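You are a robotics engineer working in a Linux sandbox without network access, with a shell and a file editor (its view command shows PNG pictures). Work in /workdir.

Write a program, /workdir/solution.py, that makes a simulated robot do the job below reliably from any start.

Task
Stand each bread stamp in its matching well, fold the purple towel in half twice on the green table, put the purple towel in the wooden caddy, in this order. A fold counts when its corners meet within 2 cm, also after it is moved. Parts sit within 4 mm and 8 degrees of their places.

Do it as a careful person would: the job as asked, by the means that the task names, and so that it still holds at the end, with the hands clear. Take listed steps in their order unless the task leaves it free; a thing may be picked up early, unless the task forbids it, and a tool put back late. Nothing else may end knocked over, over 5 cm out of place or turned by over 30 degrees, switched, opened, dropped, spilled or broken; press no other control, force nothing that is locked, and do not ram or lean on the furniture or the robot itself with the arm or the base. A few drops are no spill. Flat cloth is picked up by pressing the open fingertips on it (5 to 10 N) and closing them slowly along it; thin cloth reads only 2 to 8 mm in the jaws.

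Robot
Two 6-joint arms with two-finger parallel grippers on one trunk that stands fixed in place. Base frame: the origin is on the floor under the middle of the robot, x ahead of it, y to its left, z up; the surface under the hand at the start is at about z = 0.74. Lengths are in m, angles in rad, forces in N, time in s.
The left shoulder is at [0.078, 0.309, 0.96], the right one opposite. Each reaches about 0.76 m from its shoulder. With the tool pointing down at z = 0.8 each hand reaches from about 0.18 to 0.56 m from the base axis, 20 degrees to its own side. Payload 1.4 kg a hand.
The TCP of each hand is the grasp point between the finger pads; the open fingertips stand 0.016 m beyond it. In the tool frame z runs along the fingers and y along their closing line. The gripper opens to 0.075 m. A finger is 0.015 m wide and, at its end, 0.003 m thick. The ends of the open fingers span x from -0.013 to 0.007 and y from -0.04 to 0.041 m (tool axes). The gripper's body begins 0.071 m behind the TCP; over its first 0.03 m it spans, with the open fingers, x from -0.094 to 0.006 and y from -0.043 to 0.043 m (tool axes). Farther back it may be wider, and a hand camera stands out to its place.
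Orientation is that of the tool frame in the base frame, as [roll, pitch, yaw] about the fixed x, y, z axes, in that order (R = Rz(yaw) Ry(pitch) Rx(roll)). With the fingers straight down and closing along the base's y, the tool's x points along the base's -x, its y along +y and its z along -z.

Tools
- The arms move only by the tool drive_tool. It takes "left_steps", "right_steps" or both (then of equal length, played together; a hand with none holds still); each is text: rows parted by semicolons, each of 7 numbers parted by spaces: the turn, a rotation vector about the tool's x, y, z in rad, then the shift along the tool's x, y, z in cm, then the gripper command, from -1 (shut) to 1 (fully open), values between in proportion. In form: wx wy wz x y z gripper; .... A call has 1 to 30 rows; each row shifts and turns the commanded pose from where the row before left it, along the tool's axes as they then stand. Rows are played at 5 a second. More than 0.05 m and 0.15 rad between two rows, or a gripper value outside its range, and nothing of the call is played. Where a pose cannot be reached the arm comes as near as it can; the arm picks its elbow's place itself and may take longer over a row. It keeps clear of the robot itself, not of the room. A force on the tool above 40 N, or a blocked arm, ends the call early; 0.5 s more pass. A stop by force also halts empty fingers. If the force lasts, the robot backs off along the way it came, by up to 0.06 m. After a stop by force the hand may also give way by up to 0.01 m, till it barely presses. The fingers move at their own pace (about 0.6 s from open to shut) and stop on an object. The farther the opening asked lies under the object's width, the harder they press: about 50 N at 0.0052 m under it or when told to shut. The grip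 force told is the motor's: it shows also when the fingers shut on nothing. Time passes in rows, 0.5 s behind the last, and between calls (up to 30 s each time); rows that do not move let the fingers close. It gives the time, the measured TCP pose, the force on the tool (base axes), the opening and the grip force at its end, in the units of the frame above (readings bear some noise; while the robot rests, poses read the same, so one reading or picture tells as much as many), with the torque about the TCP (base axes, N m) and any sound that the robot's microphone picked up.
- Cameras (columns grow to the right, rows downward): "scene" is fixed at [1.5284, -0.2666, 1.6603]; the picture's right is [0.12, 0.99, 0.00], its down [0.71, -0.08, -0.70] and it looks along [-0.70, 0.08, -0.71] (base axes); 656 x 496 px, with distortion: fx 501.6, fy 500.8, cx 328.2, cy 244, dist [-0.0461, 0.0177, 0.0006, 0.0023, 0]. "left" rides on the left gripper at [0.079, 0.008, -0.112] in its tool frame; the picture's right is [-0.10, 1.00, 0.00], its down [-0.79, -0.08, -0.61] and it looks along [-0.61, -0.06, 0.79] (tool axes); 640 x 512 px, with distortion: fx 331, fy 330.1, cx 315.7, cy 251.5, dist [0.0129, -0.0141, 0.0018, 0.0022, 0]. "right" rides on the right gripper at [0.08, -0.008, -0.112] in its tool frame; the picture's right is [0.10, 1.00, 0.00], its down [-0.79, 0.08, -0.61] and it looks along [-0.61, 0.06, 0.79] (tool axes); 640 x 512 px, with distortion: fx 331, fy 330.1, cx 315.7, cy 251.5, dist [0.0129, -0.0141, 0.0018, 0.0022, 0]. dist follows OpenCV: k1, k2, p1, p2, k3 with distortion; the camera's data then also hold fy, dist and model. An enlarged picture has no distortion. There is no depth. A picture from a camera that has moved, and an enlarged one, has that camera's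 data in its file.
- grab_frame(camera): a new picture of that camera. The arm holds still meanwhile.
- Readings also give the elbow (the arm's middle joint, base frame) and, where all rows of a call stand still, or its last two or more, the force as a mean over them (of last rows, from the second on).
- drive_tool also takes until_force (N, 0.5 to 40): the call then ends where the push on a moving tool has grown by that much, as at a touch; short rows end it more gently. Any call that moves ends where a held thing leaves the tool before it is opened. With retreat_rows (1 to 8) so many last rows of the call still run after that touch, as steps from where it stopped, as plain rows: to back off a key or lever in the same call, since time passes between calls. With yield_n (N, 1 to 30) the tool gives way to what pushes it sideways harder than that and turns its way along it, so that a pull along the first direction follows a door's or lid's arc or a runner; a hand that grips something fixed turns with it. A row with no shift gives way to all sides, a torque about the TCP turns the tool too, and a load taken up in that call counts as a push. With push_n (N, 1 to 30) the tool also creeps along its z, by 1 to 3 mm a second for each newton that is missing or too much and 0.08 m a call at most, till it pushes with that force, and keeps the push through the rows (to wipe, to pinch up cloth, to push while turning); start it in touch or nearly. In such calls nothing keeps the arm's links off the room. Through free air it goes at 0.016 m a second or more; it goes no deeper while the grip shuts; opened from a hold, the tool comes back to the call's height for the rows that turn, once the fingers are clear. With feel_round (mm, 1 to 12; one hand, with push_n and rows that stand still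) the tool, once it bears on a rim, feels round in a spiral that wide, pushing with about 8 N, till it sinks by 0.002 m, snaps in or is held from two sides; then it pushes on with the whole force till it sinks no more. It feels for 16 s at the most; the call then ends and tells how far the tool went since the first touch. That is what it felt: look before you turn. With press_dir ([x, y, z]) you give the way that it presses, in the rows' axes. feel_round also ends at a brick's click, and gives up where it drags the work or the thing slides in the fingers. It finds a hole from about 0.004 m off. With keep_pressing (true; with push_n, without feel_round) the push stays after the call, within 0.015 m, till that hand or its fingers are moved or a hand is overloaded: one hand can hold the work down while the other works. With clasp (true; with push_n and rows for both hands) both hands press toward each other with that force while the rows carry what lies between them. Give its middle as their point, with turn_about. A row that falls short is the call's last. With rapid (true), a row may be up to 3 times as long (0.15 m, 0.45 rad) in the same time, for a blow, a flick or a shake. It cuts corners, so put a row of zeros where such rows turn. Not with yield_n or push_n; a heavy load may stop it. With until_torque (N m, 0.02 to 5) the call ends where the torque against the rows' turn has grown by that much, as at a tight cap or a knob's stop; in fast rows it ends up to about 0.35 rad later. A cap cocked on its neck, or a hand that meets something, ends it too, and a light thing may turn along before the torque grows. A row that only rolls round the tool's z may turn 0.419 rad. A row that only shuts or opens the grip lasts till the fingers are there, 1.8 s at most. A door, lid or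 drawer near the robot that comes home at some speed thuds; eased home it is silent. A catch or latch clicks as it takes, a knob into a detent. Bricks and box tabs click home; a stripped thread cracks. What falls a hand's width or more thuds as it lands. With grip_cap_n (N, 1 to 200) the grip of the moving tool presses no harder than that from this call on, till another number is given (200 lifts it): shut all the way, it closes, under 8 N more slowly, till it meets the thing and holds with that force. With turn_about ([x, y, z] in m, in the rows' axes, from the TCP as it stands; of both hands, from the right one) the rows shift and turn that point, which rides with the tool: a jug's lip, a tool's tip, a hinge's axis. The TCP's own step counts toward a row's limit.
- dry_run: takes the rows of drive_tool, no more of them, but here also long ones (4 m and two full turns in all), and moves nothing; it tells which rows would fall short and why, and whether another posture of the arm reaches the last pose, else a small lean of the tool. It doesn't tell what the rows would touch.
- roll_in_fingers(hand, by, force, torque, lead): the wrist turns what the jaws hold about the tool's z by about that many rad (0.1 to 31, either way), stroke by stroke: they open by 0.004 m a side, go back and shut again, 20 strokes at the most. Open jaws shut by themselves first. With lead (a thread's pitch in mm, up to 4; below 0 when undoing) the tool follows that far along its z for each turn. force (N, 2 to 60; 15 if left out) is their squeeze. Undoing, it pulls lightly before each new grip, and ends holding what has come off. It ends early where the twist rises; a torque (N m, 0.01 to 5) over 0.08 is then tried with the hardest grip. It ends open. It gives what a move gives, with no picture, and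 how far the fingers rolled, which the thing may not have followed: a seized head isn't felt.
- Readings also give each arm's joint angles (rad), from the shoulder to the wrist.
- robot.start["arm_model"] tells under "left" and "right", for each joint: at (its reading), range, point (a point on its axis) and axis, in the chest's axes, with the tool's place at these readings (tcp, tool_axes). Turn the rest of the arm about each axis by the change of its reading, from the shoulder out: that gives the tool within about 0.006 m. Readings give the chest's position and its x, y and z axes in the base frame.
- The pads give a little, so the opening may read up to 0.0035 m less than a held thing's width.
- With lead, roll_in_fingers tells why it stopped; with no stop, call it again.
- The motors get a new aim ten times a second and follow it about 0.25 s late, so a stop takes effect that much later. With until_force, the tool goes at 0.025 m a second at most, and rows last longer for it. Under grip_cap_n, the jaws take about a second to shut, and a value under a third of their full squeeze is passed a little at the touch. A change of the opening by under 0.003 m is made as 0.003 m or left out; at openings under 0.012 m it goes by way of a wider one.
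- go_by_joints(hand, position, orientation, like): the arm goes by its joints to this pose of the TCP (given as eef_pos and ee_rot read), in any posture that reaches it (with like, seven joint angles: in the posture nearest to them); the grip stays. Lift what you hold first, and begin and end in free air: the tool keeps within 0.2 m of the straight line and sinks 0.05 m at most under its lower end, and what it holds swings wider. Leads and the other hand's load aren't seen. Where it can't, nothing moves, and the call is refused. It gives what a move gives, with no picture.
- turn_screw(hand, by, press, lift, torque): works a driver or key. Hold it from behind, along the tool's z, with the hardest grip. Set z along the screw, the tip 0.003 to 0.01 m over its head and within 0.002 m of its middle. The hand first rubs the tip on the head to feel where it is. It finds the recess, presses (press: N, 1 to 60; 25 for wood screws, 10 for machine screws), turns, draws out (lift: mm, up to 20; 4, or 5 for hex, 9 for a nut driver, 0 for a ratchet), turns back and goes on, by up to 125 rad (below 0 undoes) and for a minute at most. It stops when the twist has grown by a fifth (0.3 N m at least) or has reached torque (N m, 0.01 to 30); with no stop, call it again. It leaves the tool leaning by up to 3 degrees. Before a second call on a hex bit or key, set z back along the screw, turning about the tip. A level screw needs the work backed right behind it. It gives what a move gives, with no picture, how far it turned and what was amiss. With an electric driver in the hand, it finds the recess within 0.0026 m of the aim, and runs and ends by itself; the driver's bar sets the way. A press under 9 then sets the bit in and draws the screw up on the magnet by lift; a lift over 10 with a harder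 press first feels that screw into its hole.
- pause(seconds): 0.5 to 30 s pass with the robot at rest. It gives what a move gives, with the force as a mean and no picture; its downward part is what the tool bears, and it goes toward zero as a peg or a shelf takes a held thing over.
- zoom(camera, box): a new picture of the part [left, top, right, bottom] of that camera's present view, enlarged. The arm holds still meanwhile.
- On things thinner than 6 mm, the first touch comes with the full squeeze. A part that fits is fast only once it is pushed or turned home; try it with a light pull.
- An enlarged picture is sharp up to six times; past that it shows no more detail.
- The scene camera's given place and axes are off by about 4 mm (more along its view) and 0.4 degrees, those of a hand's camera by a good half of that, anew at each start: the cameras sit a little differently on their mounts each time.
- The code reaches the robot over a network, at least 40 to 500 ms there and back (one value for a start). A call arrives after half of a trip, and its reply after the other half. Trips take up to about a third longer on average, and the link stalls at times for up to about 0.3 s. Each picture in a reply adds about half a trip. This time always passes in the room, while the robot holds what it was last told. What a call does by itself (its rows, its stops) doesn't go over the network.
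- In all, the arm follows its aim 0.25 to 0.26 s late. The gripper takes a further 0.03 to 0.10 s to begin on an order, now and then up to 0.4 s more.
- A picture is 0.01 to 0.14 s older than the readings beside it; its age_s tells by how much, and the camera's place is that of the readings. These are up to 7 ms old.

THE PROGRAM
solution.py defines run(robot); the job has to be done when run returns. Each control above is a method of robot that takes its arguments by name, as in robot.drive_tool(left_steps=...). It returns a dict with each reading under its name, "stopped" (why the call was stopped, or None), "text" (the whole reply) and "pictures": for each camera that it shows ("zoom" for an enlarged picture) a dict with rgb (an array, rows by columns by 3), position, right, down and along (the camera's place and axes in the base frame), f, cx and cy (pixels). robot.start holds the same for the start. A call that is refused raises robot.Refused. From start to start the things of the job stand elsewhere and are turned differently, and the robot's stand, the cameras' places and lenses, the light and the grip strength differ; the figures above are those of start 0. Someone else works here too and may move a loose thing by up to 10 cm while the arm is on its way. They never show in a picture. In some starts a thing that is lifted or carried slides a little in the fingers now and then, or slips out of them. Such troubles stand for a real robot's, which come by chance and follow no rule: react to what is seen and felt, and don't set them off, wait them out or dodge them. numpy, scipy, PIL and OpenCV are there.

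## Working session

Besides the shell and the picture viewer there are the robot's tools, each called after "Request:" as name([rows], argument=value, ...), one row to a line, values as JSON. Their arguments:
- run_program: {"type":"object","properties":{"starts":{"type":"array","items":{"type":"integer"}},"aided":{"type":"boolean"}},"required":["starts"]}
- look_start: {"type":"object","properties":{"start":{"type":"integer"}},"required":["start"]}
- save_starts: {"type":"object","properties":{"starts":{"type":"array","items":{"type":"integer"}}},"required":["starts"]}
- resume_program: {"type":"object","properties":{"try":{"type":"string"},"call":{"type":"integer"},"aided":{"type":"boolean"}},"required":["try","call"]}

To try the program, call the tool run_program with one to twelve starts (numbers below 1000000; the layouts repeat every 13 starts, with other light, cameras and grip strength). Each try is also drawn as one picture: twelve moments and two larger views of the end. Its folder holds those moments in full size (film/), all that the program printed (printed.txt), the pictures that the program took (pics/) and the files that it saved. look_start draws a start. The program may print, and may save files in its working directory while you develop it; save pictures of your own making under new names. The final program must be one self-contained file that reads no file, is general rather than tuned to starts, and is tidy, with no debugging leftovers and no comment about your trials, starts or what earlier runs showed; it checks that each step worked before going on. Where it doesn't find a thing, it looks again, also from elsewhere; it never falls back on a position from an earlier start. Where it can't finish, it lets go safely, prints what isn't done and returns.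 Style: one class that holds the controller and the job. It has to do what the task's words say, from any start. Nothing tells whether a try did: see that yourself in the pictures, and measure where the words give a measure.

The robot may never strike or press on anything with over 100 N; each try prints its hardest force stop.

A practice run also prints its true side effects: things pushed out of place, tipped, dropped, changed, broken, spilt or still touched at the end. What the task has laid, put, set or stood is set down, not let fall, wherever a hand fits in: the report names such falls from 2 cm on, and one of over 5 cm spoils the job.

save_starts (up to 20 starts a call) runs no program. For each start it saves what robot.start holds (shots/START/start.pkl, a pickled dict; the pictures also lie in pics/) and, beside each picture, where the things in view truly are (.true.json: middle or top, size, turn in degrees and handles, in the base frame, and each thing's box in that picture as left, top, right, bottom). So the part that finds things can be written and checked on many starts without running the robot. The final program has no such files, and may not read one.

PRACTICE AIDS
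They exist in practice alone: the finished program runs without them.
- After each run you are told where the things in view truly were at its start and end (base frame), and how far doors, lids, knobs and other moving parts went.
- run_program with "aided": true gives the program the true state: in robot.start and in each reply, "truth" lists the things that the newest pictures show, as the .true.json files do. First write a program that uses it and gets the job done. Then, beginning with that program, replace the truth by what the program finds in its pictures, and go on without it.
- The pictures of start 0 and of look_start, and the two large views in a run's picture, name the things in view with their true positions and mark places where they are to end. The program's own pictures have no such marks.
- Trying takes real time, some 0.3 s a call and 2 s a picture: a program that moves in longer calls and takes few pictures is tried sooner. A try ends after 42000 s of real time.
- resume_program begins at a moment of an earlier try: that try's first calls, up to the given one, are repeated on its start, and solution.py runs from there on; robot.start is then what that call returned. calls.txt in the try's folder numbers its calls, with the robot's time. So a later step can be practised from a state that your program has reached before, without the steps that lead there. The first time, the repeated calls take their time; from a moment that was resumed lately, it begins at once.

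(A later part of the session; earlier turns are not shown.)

View /workdir/v/a.png

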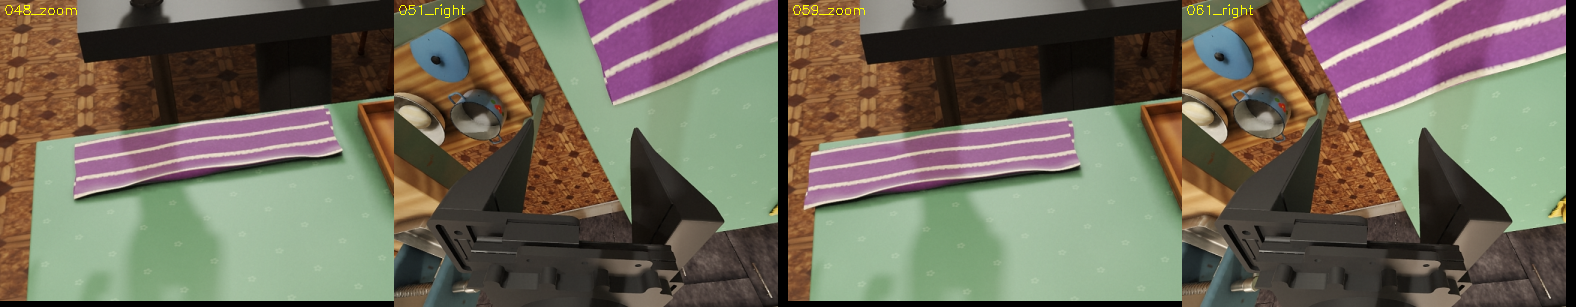

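```bash
cd /workdir && wc -l src/*.py && cat src/build.sh && cat src/a_head.py
```

```text
   47 src/a_clear.py
  526 src/a_head.py
   97 src/a_stamps.py
  217 src/b_job.py
  106 src/c_a_stamps.py
  236 src/c_b_stamps.py
  345 src/c_towel.py
  122 src/dev_tail.py
    5 src/e66.py
    5 src/e76.py
    0 src/x_cloth.py
 1706 total
#!/bin/sh
# build.sh experiment.py
cd /workdir/src; cat a_head.py a_stamps.py a_clear.py b_job.py $(ls c_*.py 2>/dev/null) dev_tail.py x_cloth.py "$1" > ../solution.py; python -c "import ast;ast.parse(open('../solution.py').read())"
"""Stands five bread stamps in their wells, folds a towel twice and lays it in the caddy.

Things are found by fitting their known shapes to the pictures. The caddy also serves as the
target against which the scene camera and the joints of both arms are calibrated.
Lengths are in m and angles in rad, in the base frame unless a comment says otherwise.
"""
from collections import namedtuple
from contextlib import suppress
from itertools import product
from types import SimpleNamespace as Record

import cv2
import numpy as np
from scipy.optimize import least_squares
from scipy.spatial.transform import Rotation

X, Y, Z = np.eye(3)
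TABLE_Z, TABLE_LENGTH = 0.74, 1.2

LEFT, RIGHT = "left", "right"
SIDE = {LEFT: 1, RIGHT: -1}
JOINT_RANGE = np.array([[-2.58, 3.01], [-1.53, 2.05], [0.04, 3.05], [-1.53, 1.53], [0.04, 3.1], [-2.05, 2.05]])
JOINT_STIFFNESS = np.array([80, 80, 80, 10, 10, 10])  # N m per rad
UPPER_ARM, FOREARM = 0.264, np.array([0.245, 0, 0.06])
WRIST_TO_TCP = np.array([0.044, 0, 0.1663])
FINGERTIP = np.array([-0.003, 0, 0.016])
FULL_OPENING = 0.075
HAND = np.zeros(3), np.eye(3)  # the tool's pose in its own frame
FINGER_SECTIONS = ((0.016, -0.007, 0.003), (0.008, -0.012, 0.005), (0, -0.018, 0.007), (-0.01, -0.027, 0.01), (-0.02, -0.036, 0.013),
                   (-0.03, -0.047, 0.017), (-0.04, -0.06, 0.022), (-0.052, -0.094, 0.026), (-0.068, -0.094, 0.027))  # z, least x, thickness
FINGER_ENDS = np.array([[0.003, 0.04, 0.016], [0.003, -0.04, 0.016]])  # as a hand's camera sees them, in tool axes

# The five stamps and their wells go by their colours, from the largest to the smallest.
RED, YELLOW, WHITE, GREEN, BLUE, WOOD, TABLE, BOARD, GREY, PURPLE, SHADED_WOOD = range(11)
STAMP_NAMES = ("largest", "large", "medium", "small", "smallest")
HEAD_RADIUS = np.array([0.027, 0.0235, 0.02, 0.017, 0.014])
WELLS = np.array([[x, 0.101, 0.008] for x in (-0.1034, -0.0388, 0.0188, 0.0704, 0.1165)])
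TOWEL_WIDTH, TOWEL_LENGTH = 0.317, 0.46
HOVER = 0.06  # how far from a stamp the open hand stops to look at it
OVERHANG = 0.017  # how far a hem may jut past the table's edge and still stay level
HALF_SPAN = 0.175  # from the open towel's middle to where a hand takes it

# Each colour as a chain of regressions on g = log(green), r = log(red) - g and b = log(blue) - g:
# mean and spread of g; mean, slope on g and spread of r; mean, slopes on g and r, spread of b.
COLOURS = np.float32([
    [3.48, 0.45, 1.30, -0.25, 0.15, -0.37, 0.08, -0.09, 0.12],
    [4.52, 0.45, 0.42, -0.28, 0.07, -1.43, -0.38, -1.64, 0.19],
    [4.89, 0.33, 0.11, -0.16, 0.05, -0.18, 0.00, -1.04, 0.05],
    [4.24, 0.45, -0.67, -0.19, 0.19, -0.85, 0.05, 0.16, 0.12],
    [3.81, 0.45, -0.37, -0.12, 0.17, 0.34, -0.07, -0.52, 0.08],
    [4.71, 0.40, 0.38, -0.33, 0.07, -0.67, -0.10, -1.12, 0.17],
    [5.05, 0.35, -0.25, 0.20, 0.08, -0.21, 0.15, 0.00, 0.07],
    [5.12, 0.22, 0.15, -0.22, 0.04, -0.37, 0.10, -1.57, 0.05],
    [3.65, 0.42, 0.06, 0.01, 0.07, -0.13, 0.05, -0.06, 0.09],
    [4.55, 0.45, 0.44, -0.35, 0.11, 0.40, -0.10, 0.59, 0.08]])


# A stage of a move: the TCP's pose, the jaws' opening, a downward push in N and the least number of
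# rows to take for it. What is None stays as it was.
Step = namedtuple("Step", "position axes opening push rows", defaults=[None] * 5)


# What an arm's readings miss: offsets of its joints, a shift of its base, and a turn and a shift of its camera.
JOINTS, BASE, CAMERA_TURN, CAMERA_SHIFT = slice(0, 6), slice(6, 9), slice(9, 12), slice(12, 15)
ERROR_SPREAD = np.r_[0.004, 0.004, 0.004, 0.06, 0.04, 0.05, np.repeat([0.05, 0.003], 3), 0.002, 0.002, 0.003]


class Trouble(Exception):
    """A step did not go as planned."""


# ---------------------------------------------------------------- geometry and kinematics

def turn(vector):
    return cv2.Rodrigues(np.asarray(vector, float))[0]


def turn_between(start, end):
    """The rotation vector, in the axes of start, that leads to end."""
    return Rotation.from_matrix(start.T @ end).as_rotvec()


def unit(vector):
    return vector / np.linalg.norm(vector, axis=-1, keepdims=True)


def heading(vector):
    return np.arctan2(vector[1], vector[0])


def level(angle):
    return np.array([np.cos(angle), np.sin(angle), 0])


def angle_between(start, end):
    """The turn about z that leads from one direction to another."""
    return heading(turn(-heading(start) * Z) @ end)


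def flat(point):
    return np.array([point[0], point[1], TABLE_Z])


def tool_axes(azimuth, tilt, roll=0.0):
    """Fingers down, then tilted to point toward the azimuth, then rolled about themselves."""
    return turn(azimuth * Z) @ turn(-tilt * Y) @ np.diag([-1.0, 1, -1]) @ turn(roll * Z)


def fingertips(position, axes):
    return position + axes @ FINGERTIP


def tips_at(point, axes, *rest, **named):
    """The step that brings the middle of the fingertips to a point."""
    return Step(point - axes @ FINGERTIP, axes, *rest, **named)


def between(start, end, part):
    position, opening, push = (old + part * (new - old) for old, new in
                               ((start.position, end.position), (start.opening, end.opening), (start.push, end.push)))
    return Step(position, start.axes @ turn(part * turn_between(start.axes, end.axes)), opening, push)


def shoulder(hand):
    return np.array([0.06, 0.3 * SIDE[hand], 0.96])


def pose_of(hand, q):
    """The position and axes of the TCP at these joint angles."""
    side = SIDE[hand]
    axes = turn(-side * q[0] * Z)
    position = shoulder(hand) + axes @ (0.02 * X)
    for angle, link in ((q[1], UPPER_ARM * Z), (q[2] - np.pi / 2, FOREARM), (q[3], 0.074 * X)):
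        axes = axes @ turn(angle * Y)
        position = position + axes @ link
    axes = axes @ turn(side * (q[4] - np.pi / 2) * Z) @ turn(-side * q[5] * X) @ turn(np.pi / 2 * Y)
    return position + axes @ WRIST_TO_TCP, axes


def joints_of(hand, position, axes, offsets=0):
    """The joint angles for one pose or many, and the room they leave to their limits (below 0: out of reach)."""
    x, y, z = np.moveaxis(position - axes @ WRIST_TO_TCP - shoulder(hand), -1, 0)
    (_, jaw_x, tool_x), (_, jaw_y, tool_y), (_, jaw_z, tool_z) = np.moveaxis(axes, (-2, -1), (0, 1))
    azimuth = np.arctan2(y, x)
    tool, jaw = (tool_x + 1j * tool_y) / np.exp(1j * azimuth), (jaw_x + 1j * jaw_y) / np.exp(1j * azimuth)
    lean = np.arcsin(np.clip(tool.imag, -1, 1))
    pitch = (np.arctan2(-tool_z, tool.real) + np.pi / 2) % (2 * np.pi) - np.pi / 2
    pitched = (jaw.real + 1j * jaw_z) * np.exp(1j * pitch)
    roll = np.arctan2(pitched.imag, jaw.imag * np.cos(lean) - pitched.real * np.sin(lean))
    out, up = np.hypot(x, y) - 0.02 - 0.074 * np.cos(pitch), z + 0.074 * np.sin(pitch)
    span, fore = np.hypot(out, up), np.linalg.norm(FOREARM)
    bend = np.arccos(np.clip((span ** 2 - UPPER_ARM ** 2 - fore ** 2) / (2 * UPPER_ARM * fore), -1, 1))
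    lift = np.arctan2(out, up) - np.arctan2(fore * np.sin(bend), UPPER_ARM + fore * np.cos(bend))
    elbow, side = bend + np.arctan2(FOREARM[2], FOREARM[0]), SIDE[hand]
    q = np.stack([-side * azimuth, lift, elbow, pitch - lift - elbow + np.pi / 2, np.pi / 2 + side * lean, -side * roll], -1) - offsets
    return q, np.minimum(10 * (UPPER_ARM + fore - span), np.minimum(q - JOINT_RANGE[:, 0], JOINT_RANGE[:, 1] - q).min(-1))


# ---------------------------------------------------------------- shapes
# A body has axes R and an origin t. It consists of cones (x, y, r0, z0, r1, z1, colour) around
# its z and of boxes (two corners, colour). Colour -1 marks a surface of no definite colour.

def lathe(x, y, profile, colours):
    return [(x, y, *profile[i], *profile[i + 1], colour) for i, colour in enumerate(colours)]


def caddy_body(axes, origin):
    cones = []
    for kind, ((x, y, floor), r) in enumerate(zip(WELLS, HEAD_RADIUS)):
        ring = [(r + 0.0043, floor), (r + 0.0043, 0.0246), (r + 0.003, 0.0247), (r + 0.0005, floor)]
        cones += lathe(x, y, ring, [kind] * 3)
    x, y, wall, floor, top = 0.1448, 0.14, 0.0065, 0.008, 0.0288
    walls = [(-x, at, x, at + wall) for at in (-y, 0.062, y - wall)] + [(at, -y, at + wall, y) for at in (-x, x - wall)]
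    boxes = [(-x, -y, 0, x, y, floor, SHADED_WOOD)]
    boxes += [(x0, y0, top - 1e-5, x1, y1, top, WOOD) for x0, y0, x1, y1 in walls]
    boxes += [(x0, y0, floor, x1, y1, top - 1e-5, SHADED_WOOD) for x0, y0, x1, y1 in walls]
    return Record(R=axes, t=origin, cones=np.array(cones), boxes=np.array(boxes))


def board_body(axes, origin):
    return Record(R=axes, t=origin, cones=np.zeros((0, 7)), boxes=np.array([[-0.16, -0.04, 0, 0.16, 0.04, 0.01, BOARD]]))


def stamp_profile(kind):
    """Radius and height along a stamp, from the ends of its pins to the end of its handle."""
    r = HEAD_RADIUS[kind]
    return np.array([(0, 0), (r - 0.002, 0.0001), (r - 0.002, 0.0099), (r, 0.01), (r, 0.0183), (r, 0.0256), (r, 0.0262),
                     (0.0086, 0.036), (0.0132, 0.0697), (0.0124, 0.0864), (0.0067, 0.092), (0, 0.0921)])


def stamp_body(kind, axes, origin):
    cones = lathe(0, 0, stamp_profile(kind), [-1, -1, -1, WOOD, kind] + [WOOD] * 6)
    return Record(R=axes, t=origin, cones=np.array(cones), boxes=np.zeros((0, 7)), kind=kind)


def placed(body, points):
    return points @ body.R.T + body.t


def covers(body, points):
    """Whether these points lie over the base of the caddy or over the board."""
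    return (abs((points - body.t) @ body.R[:, :2]) < body.boxes[0, 3:5]).all(-1)


def carried(body, start, end):
    """A body as it lies after its holder has moved from one pose to another."""
    spin = end[1] @ start[1].T
    return Record(**{**vars(body), "R": spin @ body.R, "t": end[0] + spin @ (body.t - start[0])})


# ---------------------------------------------------------------- pictures

def make_view(picture):
    """An undistorted picture with its camera (K, R, t) and each pixel's chance of each colour."""
    matrix = np.array([[picture["f"], 0, picture["cx"]], [0, picture.get("fy", picture["f"]), picture["cy"]], [0, 0, 1]])
    rgb = picture["rgb"]
    if picture.get("dist") is not None:
        rgb = cv2.undistort(rgb, matrix, np.array(picture["dist"], float))
    image = cv2.GaussianBlur(rgb.astype(np.float32), (0, 0), 0.7)
    axes = Rotation.from_matrix(np.stack([picture[name] for name in ("right", "down", "along")], 1)).as_matrix()
    return Record(image=image, chance=colour_chances(image), K=matrix, R=axes, t=np.array(picture["position"], float))


def colour_chances(image):
    """How well each pixel suits each colour, from 0 to 1, after balancing the picture on the table's green."""
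    red, green, blue = cv2.split(np.log(image + 6))
    tones = np.array([green, red - green, blue - green])
    table = (tones[0] > 4.3) & (tones[1] < -0.1) & (abs(tones[2] + 0.2) < 0.25)
    if table.mean() > 0.03:
        tones -= 0.7 * (np.median(tones[:, table], axis=1) - COLOURS[TABLE, [0, 2, 5]])[:, None, None]
    chance = []
    for g0, g_spread, r0, r_on_g, r_spread, b0, b_on_g, b_on_r, b_spread in COLOURS:
        g, r, b = tones[0] - g0, tones[1] - r0, tones[2] - b0
        miss = (g / g_spread) ** 2 + ((r - r_on_g * g) / r_spread) ** 2 + ((b - b_on_g * g - b_on_r * r) / b_spread) ** 2
        chance.append((1 + miss / 8) ** -4.5 / (g_spread * r_spread * b_spread) ** 0.7)
    chance = np.array(chance) / sum(chance) * np.clip((image.max(2) - 8) / 20, 0, 1)
    chance[WOOD] += 0.3 * (chance[WHITE] + chance[BOARD] + chance[YELLOW])
    return np.concatenate([chance, [np.maximum(chance[WOOD], 0.6 * np.clip((70 - image.max(2)) / 30, 0, 1) * (tones[1] > 0.1))]])


def project(view, points):
    seen = (points - view.t) @ view.R @ view.K.T
    return seen[..., :2] / np.maximum(seen[..., 2:], 1e-3)


def rays(view, pixels):
    return np.concatenate([pixels, np.ones_like(pixels[..., :1])], -1) @ np.linalg.inv(view.K).T @ view.R.T


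def on_level(view, pixels, height):
    ray = rays(view, pixels)
    return view.t + ray * (height - view.t[2]) / np.minimum(ray[..., 2:], -1e-6)


def chance_at(view, colour, pixels):
    """The chance of a colour at these pixels; 0 outside the picture."""
    height, width = view.image.shape[:2]
    x, y = np.moveaxis(np.rint(pixels).astype(int), -1, 0)
    return view.chance[colour, y.clip(0, height - 1), x.clip(0, width - 1)] * ((x >= 0) & (x < width) & (y >= 0) & (y < height))


def cast(view, pixels, bodies):
    """Depth, colour and body index (-1: the table) of what these pixels should show."""
    ray = rays(view, pixels)
    depth = (TABLE_Z - view.t[2]) / np.minimum(ray[:, 2], -1e-6)
    colour, owner = np.full(len(ray), TABLE), np.full(len(ray), -1)
    for index, body in enumerate(bodies):
        eye, way = (view.t - body.t) @ body.R, ray @ body.R + 1e-12
        wx, wy, wz = way.T[:, :, None]
        x, y, r0, z0, r1, z1, colours = body.cones.T
        slope = (r1 - r0) / (z1 - z0)
        dx, dy, radius = eye[0] - x, eye[1] - y, r0 + slope * (eye[2] - z0)
        a, b = wx ** 2 + wy ** 2 - (slope * wz) ** 2, dx * wx + dy * wy - radius * slope * wz
        root = b * b - a * (dx ** 2 + dy ** 2 - radius ** 2)
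        hits = (np.array([-1, 1])[:, None, None] * np.sqrt(abs(root)) - b) / a
        part = (eye[2] + hits * wz - z0) / (z1 - z0)
        hits = np.where((root > 0) & (part >= 0) & (part <= 1) & (hits > 0), hits, np.inf).min(0)
        low, high = (body.boxes[:, :3] - eye) / way[:, None], (body.boxes[:, 3:6] - eye) / way[:, None]
        enter, leave = np.minimum(low, high).max(2), np.maximum(low, high).min(2)
        hits = np.hstack([hits, np.where((enter < leave) & (enter > 0), enter, np.inf)])
        nearer = hits.min(1) < depth
        depth[nearer], owner[nearer] = hits.min(1)[nearer], index
        colour[nearer] = np.r_[colours, body.boxes[:, 6]][hits.argmin(1)[nearer]]
    return depth, colour, owner


def outline(view, body):
    """Points on a body's rims, level edges and silhouette, and their tangents, in its own frame."""
    eye = (view.t - body.t) @ body.R
    gap = 4 * max(np.linalg.norm(eye), 0.15) / view.K[0, 0]
    points, tangents, lines = [], [], []
    for x, y, r0, z0, r1, z1, _ in body.cones:
        middle = np.array([x, y, 0])
        for radius, z in [(r0, z0), (r1, z1)] if z1 < z0 else [(r0, z0)]:
            angles = np.linspace(0, 2 * np.pi, int(2 * np.pi * radius / gap), endpoint=False)
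            around = np.c_[np.cos(angles), np.sin(angles), 0 * angles]
            points.append(middle + radius * around + z * Z)
            tangents.append(np.cross(Z, around))
        grazing = (r0 + (r1 - r0) * (eye[2] - z0) / (z1 - z0)) / np.hypot(eye[0] - x, eye[1] - y)
        if abs(grazing) < 1 and abs(z1 - z0) > 0.002:
            for angle in heading(eye - middle) + np.array([1, -1]) * np.arccos(grazing):
                lines.append((middle + r0 * level(angle) + z0 * Z, middle + r1 * level(angle) + z1 * Z))
    for x0, y0, z0, x1, y1, z1, _ in body.boxes:
        for z in (z0, z1) if z1 - z0 > 0.001 else ():
            corners = np.array([[x0, y0, z], [x1, y0, z], [x1, y1, z], [x0, y1, z]])
            lines += zip(corners, np.roll(corners, 1, 0))
    for start, end in lines:
        count = max(1, int(np.linalg.norm(end - start) / gap))
        points.append(start + (np.arange(count)[:, None] + 0.5) / count * (end - start))
        tangents.append(np.tile(unit(end - start), (count, 1)))
    return np.vstack(points), np.vstack(tangents)


def expected_edges(view, body, others, shading=False):
    """The outline points that should show as a change of colour, or also those with a change of shade only."""
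    points, tangents = outline(view, body)
    pixels = project(view, placed(body, points))
    normals = unit((project(view, placed(body, points + 1e-4 * tangents)) - pixels) @ [[0, 1], [-1, 0]] + 1e-12)
    distance = (placed(body, points) - view.t) @ view.R[:, 2]
    keep = (pixels > 4).all(1) & (pixels < np.array(view.image.shape[1::-1]) - 5).all(1) & (distance > 0.02)
    points, pixels, normals, distance = points[keep], pixels[keep], normals[keep], distance[keep]
    probes = np.vstack([pixels + step * normals for step in (-2, -0.15, 0.15, 2)])
    depth, colour, owner = (found.reshape(4, -1) for found in cast(view, probes, [body, *others]))
    unhidden = depth[1:3].min(0) > distance - 0.002 - 0.004 * (depth[1:3].max(0) > distance + 0.004)
    keep = (colour[1] != colour[2]) & (colour[0] == colour[1]) & (colour[2] == colour[3]) & (colour.min(0) >= 0)
    keep &= unhidden & (owner[1:3] == 0).any(0) & (shading | ~np.isin(colour, (WOOD, SHADED_WOOD)).all(0))
    return Record(view=view, points=points[keep], pixels=pixels[keep], normals=normals[keep],
                  before=colour[1][keep], after=colour[2][keep])


def match_edges(edges, reach):
    """Where, within reach pixels along its normal, each expected edge is seen, and how surely."""
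    view, steps = edges.view, np.arange(-reach - 3, reach + 3.01, 0.5)
    line = (edges.pixels[:, None] + steps[:, None] * edges.normals[:, None]).astype(np.float32)
    before, after = chance_at(view, edges.before[:, None], line), chance_at(view, edges.after[:, None], line)
    fit = np.sqrt(np.maximum(before[:, :-12], before[:, 2:-10]) * np.maximum(after[:, 12:], after[:, 10:-2]))
    shade = np.sqrt(cv2.remap(view.image, line, None, cv2.INTER_LINEAR, borderMode=cv2.BORDER_REPLICATE) + 4)
    change = shade[:, 7:-5] - shade[:, 5:-7]
    change = np.linalg.norm(change - 0.6 * change.mean(2, keepdims=True), axis=2)
    steps, rows, around = steps[6:-6], np.arange(len(line)), np.array([[-1], [0], [1]])
    best = (fit * np.sqrt(change) * (1 - 0.3 * (steps / reach) ** 2)).argmax(1).clip(1, len(steps) - 2)
    for _ in range(2):
        best = (best + change[rows, best + around].argmax(0) - 1).clip(1, len(steps) - 2)
    low, peak, high = change[rows, best + around]
    offset = steps[best] + 0.5 * np.clip(0.5 * (low - high) / np.minimum(low - 2 * peak + high, -1e-6), -0.5, 0.5)
    edges.found = edges.pixels + offset[:, None] * edges.normals
    edges.weight = np.clip((fit[rows, best] - 0.15) / 0.4, 0, 1)
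    return edges


def best_shift(view, body, reach, others=()):
    """The shift of the whole outline that suits the colours best, and its score from 0 to 1."""
    edges = expected_edges(view, body, others)
    if not len(edges.points):
        return np.zeros(2), 0.0
    some = slice(None, None, len(edges.points) // 200 + 1)
    steps = np.arange(-reach, reach + 1, 2)
    shifts = np.array(list(product(steps, steps)))[:, None]
    pixels, across = edges.pixels[some] + shifts, 3 * edges.normals[some]
    score = np.sqrt(chance_at(view, edges.before[some], pixels - across) * chance_at(view, edges.after[some], pixels + across)).mean(1)
    return shifts[score.argmax(), 0], score.max()


def align(views, body, put, start, spread, reaches, others=()):
    """Fits the values with which put() places a body or a camera so that the body's edges lie as seen."""
    values = start = np.array(start, float)
    for reach in reaches:
        put(values)
        edges = [expected_edges(view, body, others, reach < 4) for view in views]
        edges = [match_edges(one, reach) for one in edges if len(one.points) > 3]
        if not edges:
            return Record(values=values, count=0, share=0.0, certainty=np.zeros((len(start), len(start))))
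        weight, scale = np.concatenate([one.weight for one in edges]), max(0.5, reach / 4)

        def misses(trial):
            put(trial)
            return np.concatenate([((project(e.view, placed(body, e.points)) - e.found) * e.normals).sum(1) for e in edges])

        def residuals(trial):
            miss = misses(trial)
            return np.r_[weight * np.sign(miss) * scale * np.sqrt(np.log1p((miss / scale) ** 2)), (trial - start) / spread]

        solution = least_squares(residuals, values, x_scale=0.01, max_nfev=15)
        values = solution.x
    good = (weight > 0.5) & (abs(misses(values)) < 1.2)
    return Record(values=values, count=good.sum(), share=good.mean(), certainty=solution.jac.T @ solution.jac)


def align_camera(view, body, reach, spread=(0.1, 0.02), others=()):
    """Moves a view's camera to where it sees the body as the picture does."""
    axes, origin = view.R, view.t

    def put(values):
        view.R, view.t = axes @ turn(values[:3]), origin + values[3:]

    shift = best_shift(view, body, reach, others)[0] / view.K[0, 0]
    return align([view], body, put, [shift[1], -shift[0], 0, 0, 0, 0], np.repeat(spread, 3), (14, 8, 4, 3, 2), others)


def align_flat(views, body, reaches=(14, 8, 4, 3, 2), others=()):
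    """Slides and turns a body on the table to where the views show it."""
    axes, origin = body.R, body.t

    def put(values):
        body.R, body.t = turn(values[2] * Z) @ axes, origin + [values[0], values[1], 0]

    return align(views, body, put, np.zeros(3), np.array([0.05, 0.05, 0.3]), reaches, others)


def find_rectangle(view, colours, half, height, others=()):
    """Turn and place of the rectangle of these colours and half size that is best ringed by the table."""
    grid = np.stack(np.meshgrid(np.arange(0.1, 1.1, 0.01), np.arange(-0.8, 0.9, 0.01), [height], indexing="ij"), -1)[:, :, 0]
    pixels = project(view, grid)
    hidden = cast(view, pixels.reshape(-1, 2), others)[2].reshape(grid.shape[:2]) >= 0
    inside = sum(chance_at(view, one, pixels) for one in colours).clip(0, 1) * ~hidden
    outside = np.maximum(chance_at(view, TABLE, pixels), hidden)
    cells = np.stack(np.meshgrid(*[np.arange(-26, 27) * 0.01] * 2, indexing="ij"), -1)
    best = []
    for angle in np.radians(np.arange(-90, 90, 4)):
        beyond = (abs(cells @ turn(angle * Z)[:2, :2]) - half).max(-1)
        masks = np.float32([beyond < 0, (beyond > 0.01) & (beyond < 0.03)])
        score = sum(cv2.filter2D(seen, -1, mask / mask.sum(), borderType=cv2.BORDER_CONSTANT) for seen, mask in zip((inside, outside), masks))
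        best.append((score.max(), angle, score.argmax()))
    _, angle, index = max(best)
    return turn(angle * Z), np.append(grid.reshape(-1, 3)[index, :2], TABLE_Z)


def fingertip_pixels(views):
    """Where a hand's pictures show the ends of its dark open fingers, or None."""
    light, seen = np.sqrt(np.max([view.image.max(2) for view in views], 0)), []
    for column, row in project(Record(K=views[0].K, R=views[0].mount[0], t=views[0].mount[1]), FINGER_ENDS).astype(int) - 20:
        patch = light[row:row + 40, column:column + 40]
        dark, bright = np.percentile(patch, [10, 55])
        finger = np.clip(2 * (bright - patch) / (bright - dark + 1e-6) - 0.5, 0, 1)
        finger *= cv2.dilate(np.uint8(largest_patch(finger > 0.5)), np.ones((3, 3)))
        area = finger.sum(1).cumsum()
        if area[0] > 0 or area[-1] < 100 or bright - dark < 2:
            return None
        seen.append([column + np.interp(40, area, (finger @ np.arange(40)).cumsum()) / 40, row + np.interp(40, area, np.arange(40))])
    return np.array(seen)


def largest_patch(mask):
    count, labels, stats, _ = cv2.connectedComponentsWithStats(mask.astype(np.uint8))
    return labels == 1 + stats[1:, cv2.CC_STAT_AREA].argmax() if count > 1 else mask


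def table_grid(middle, half, cell, height=0.002):
    """Points in rows along y and columns along x around a point of the table."""
    xs, ys = (at + cell * np.arange(-round(reach / cell), round(reach / cell) + 1) for at, reach in zip(middle, half))
    return np.stack(np.meshgrid(xs, ys, [TABLE_Z + height], indexing="ij"), -1)[:, :, 0]


def from_above(view, grid):
    """The chances of the towel's ground, of its stripes and of the table at the points of a grid."""
    pixels = project(view, grid).astype(np.float32)
    layers = view.chance[PURPLE], view.chance[WHITE] + view.chance[BOARD], view.chance[TABLE]
    return np.stack([cv2.remap(layer.astype(np.float32), pixels, None, cv2.INTER_LINEAR) for layer in layers], -1)


def near_right_corner(view, point):
    """The corner of the table that is nearest to the robot and on its right."""
    grid = table_grid(point, (0.4, 0.9), 0.002, 0)
    seen = from_above(view, grid)
    top = largest_patch(cv2.morphologyEx(np.uint8(seen[..., 0] + seen[..., 2] > 0.5), cv2.MORPH_CLOSE, np.ones((9, 1))))
    near, right = grid[top.argmax(0)[top.any(0)], 0, 0], grid[0, top.argmax(1)[top.any(1)], 1]
    return flat([np.percentile(near, 30), np.median(right)])


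def right_edge(view, point):
    """The y of the table's right edge near a point, as a hand's camera above the table shows it."""
    grid = table_grid(point, (0.2, 0.025), 0.0005, 0)
    seen, rows = from_above(view, grid), project(view, grid)[..., 1]
    top = seen[..., 2] > 0.5
    clear = ((rows > 0) & (rows < 190)).all(1) & top[:, -10:].all(1) & ~top[:, :10].any(1) & (seen[..., 0] < 0.5).all(1)
    if clear.sum() < 20:
        raise Trouble("the table's edge is not seen")
    return grid[0, -1, 1] - 0.0005 * (np.median(top[clear].sum(1)) - 0.5)


def towel_points(view, middle, height=0.002, half=(0.35, 0.4)):
    """The points of a 1 mm grid around a place at which the view shows the towel."""
    grid = table_grid(middle, half, 0.001, height)
    seen = from_above(view, grid)
    purple = cv2.morphologyEx(np.uint8(seen[..., 0] > 0.5), cv2.MORPH_OPEN, np.ones((3, 3))) * (grid[..., 0] > 0.2)
    near = cv2.dilate(purple, cv2.getStructuringElement(cv2.MORPH_ELLIPSE, (29, 29)))
    cloth = near * (seen[..., 0] + seen[..., 1] > 0.5)
    cloth = cv2.morphologyEx(cv2.morphologyEx(cloth, cv2.MORPH_CLOSE, np.ones((5, 5))), cv2.MORPH_OPEN, np.ones((3, 3)))
    return grid[largest_patch(cloth > 0)]


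def corner_of(points, way):
    """The corner of a patch of points that lies farthest along a diagonal way."""
    if not len(points):
        raise Trouble("a corner is not seen where it should be")
    reach = points @ unit(way)
    return flat(points[reach > reach.max() - 0.003].mean(0) + 0.003 * unit(way))


def border_of(points, through, way, half=0.015):
    """Where a patch of points ends along a way, going by a band around the line through a point."""
    along, beside = (points - through) @ way, (points - through) @ np.cross(Z, way)
    lanes = [along[abs(beside - at) < 0.001] for at in np.arange(-half, half, 0.002)]
    ends = [lane.max() for lane in lanes if len(lane)]
    if len(ends) < len(lanes) / 2:
        raise Trouble("an edge is not seen where it should be")
    return flat(through + np.median(ends) * way)


def rectangle_of(points, way):
    """The least rectangle around a patch of points; its length is taken along the side that is nearest to a way."""
    middle, size, angle = cv2.minAreaRect(np.float32(points[:, :2]))
    side = max(range(4), key=lambda side: level(np.radians(angle + 90 * side)) @ way)
    along = level(np.radians(angle + 90 * side))
    return Record(points=points, middle=flat(middle), along=along, across=np.cross(along, Z), length=size[side % 2], breadth=size[1 - side % 2])


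def cloth_shift(close_view, view, point):
    """How far the cloth around a point lies, in a close view, from where another view has it."""
    close, wide = from_above(close_view, table_grid(point, (0.08, 0.08), 0.001)), from_above(view, table_grid(point, (0.1, 0.1), 0.001))
    close, wide = (cv2.GaussianBlur(seen, (0, 0), 1.5) for seen in (close, wide))
    both = cv2.matchTemplate(wide.sum(2), close.sum(2), cv2.TM_CCORR)
    score = cv2.matchTemplate(wide, close, cv2.TM_CCORR) / np.maximum(both, 500)
    shifts = table_grid(np.zeros(2), (0.02, 0.02), 0.001)[..., :2]
    best = np.unravel_index((score - 15 * (shifts ** 2).sum(2)).argmax(), score.shape)
    return np.append(-shifts[best], 0), score[best]
```

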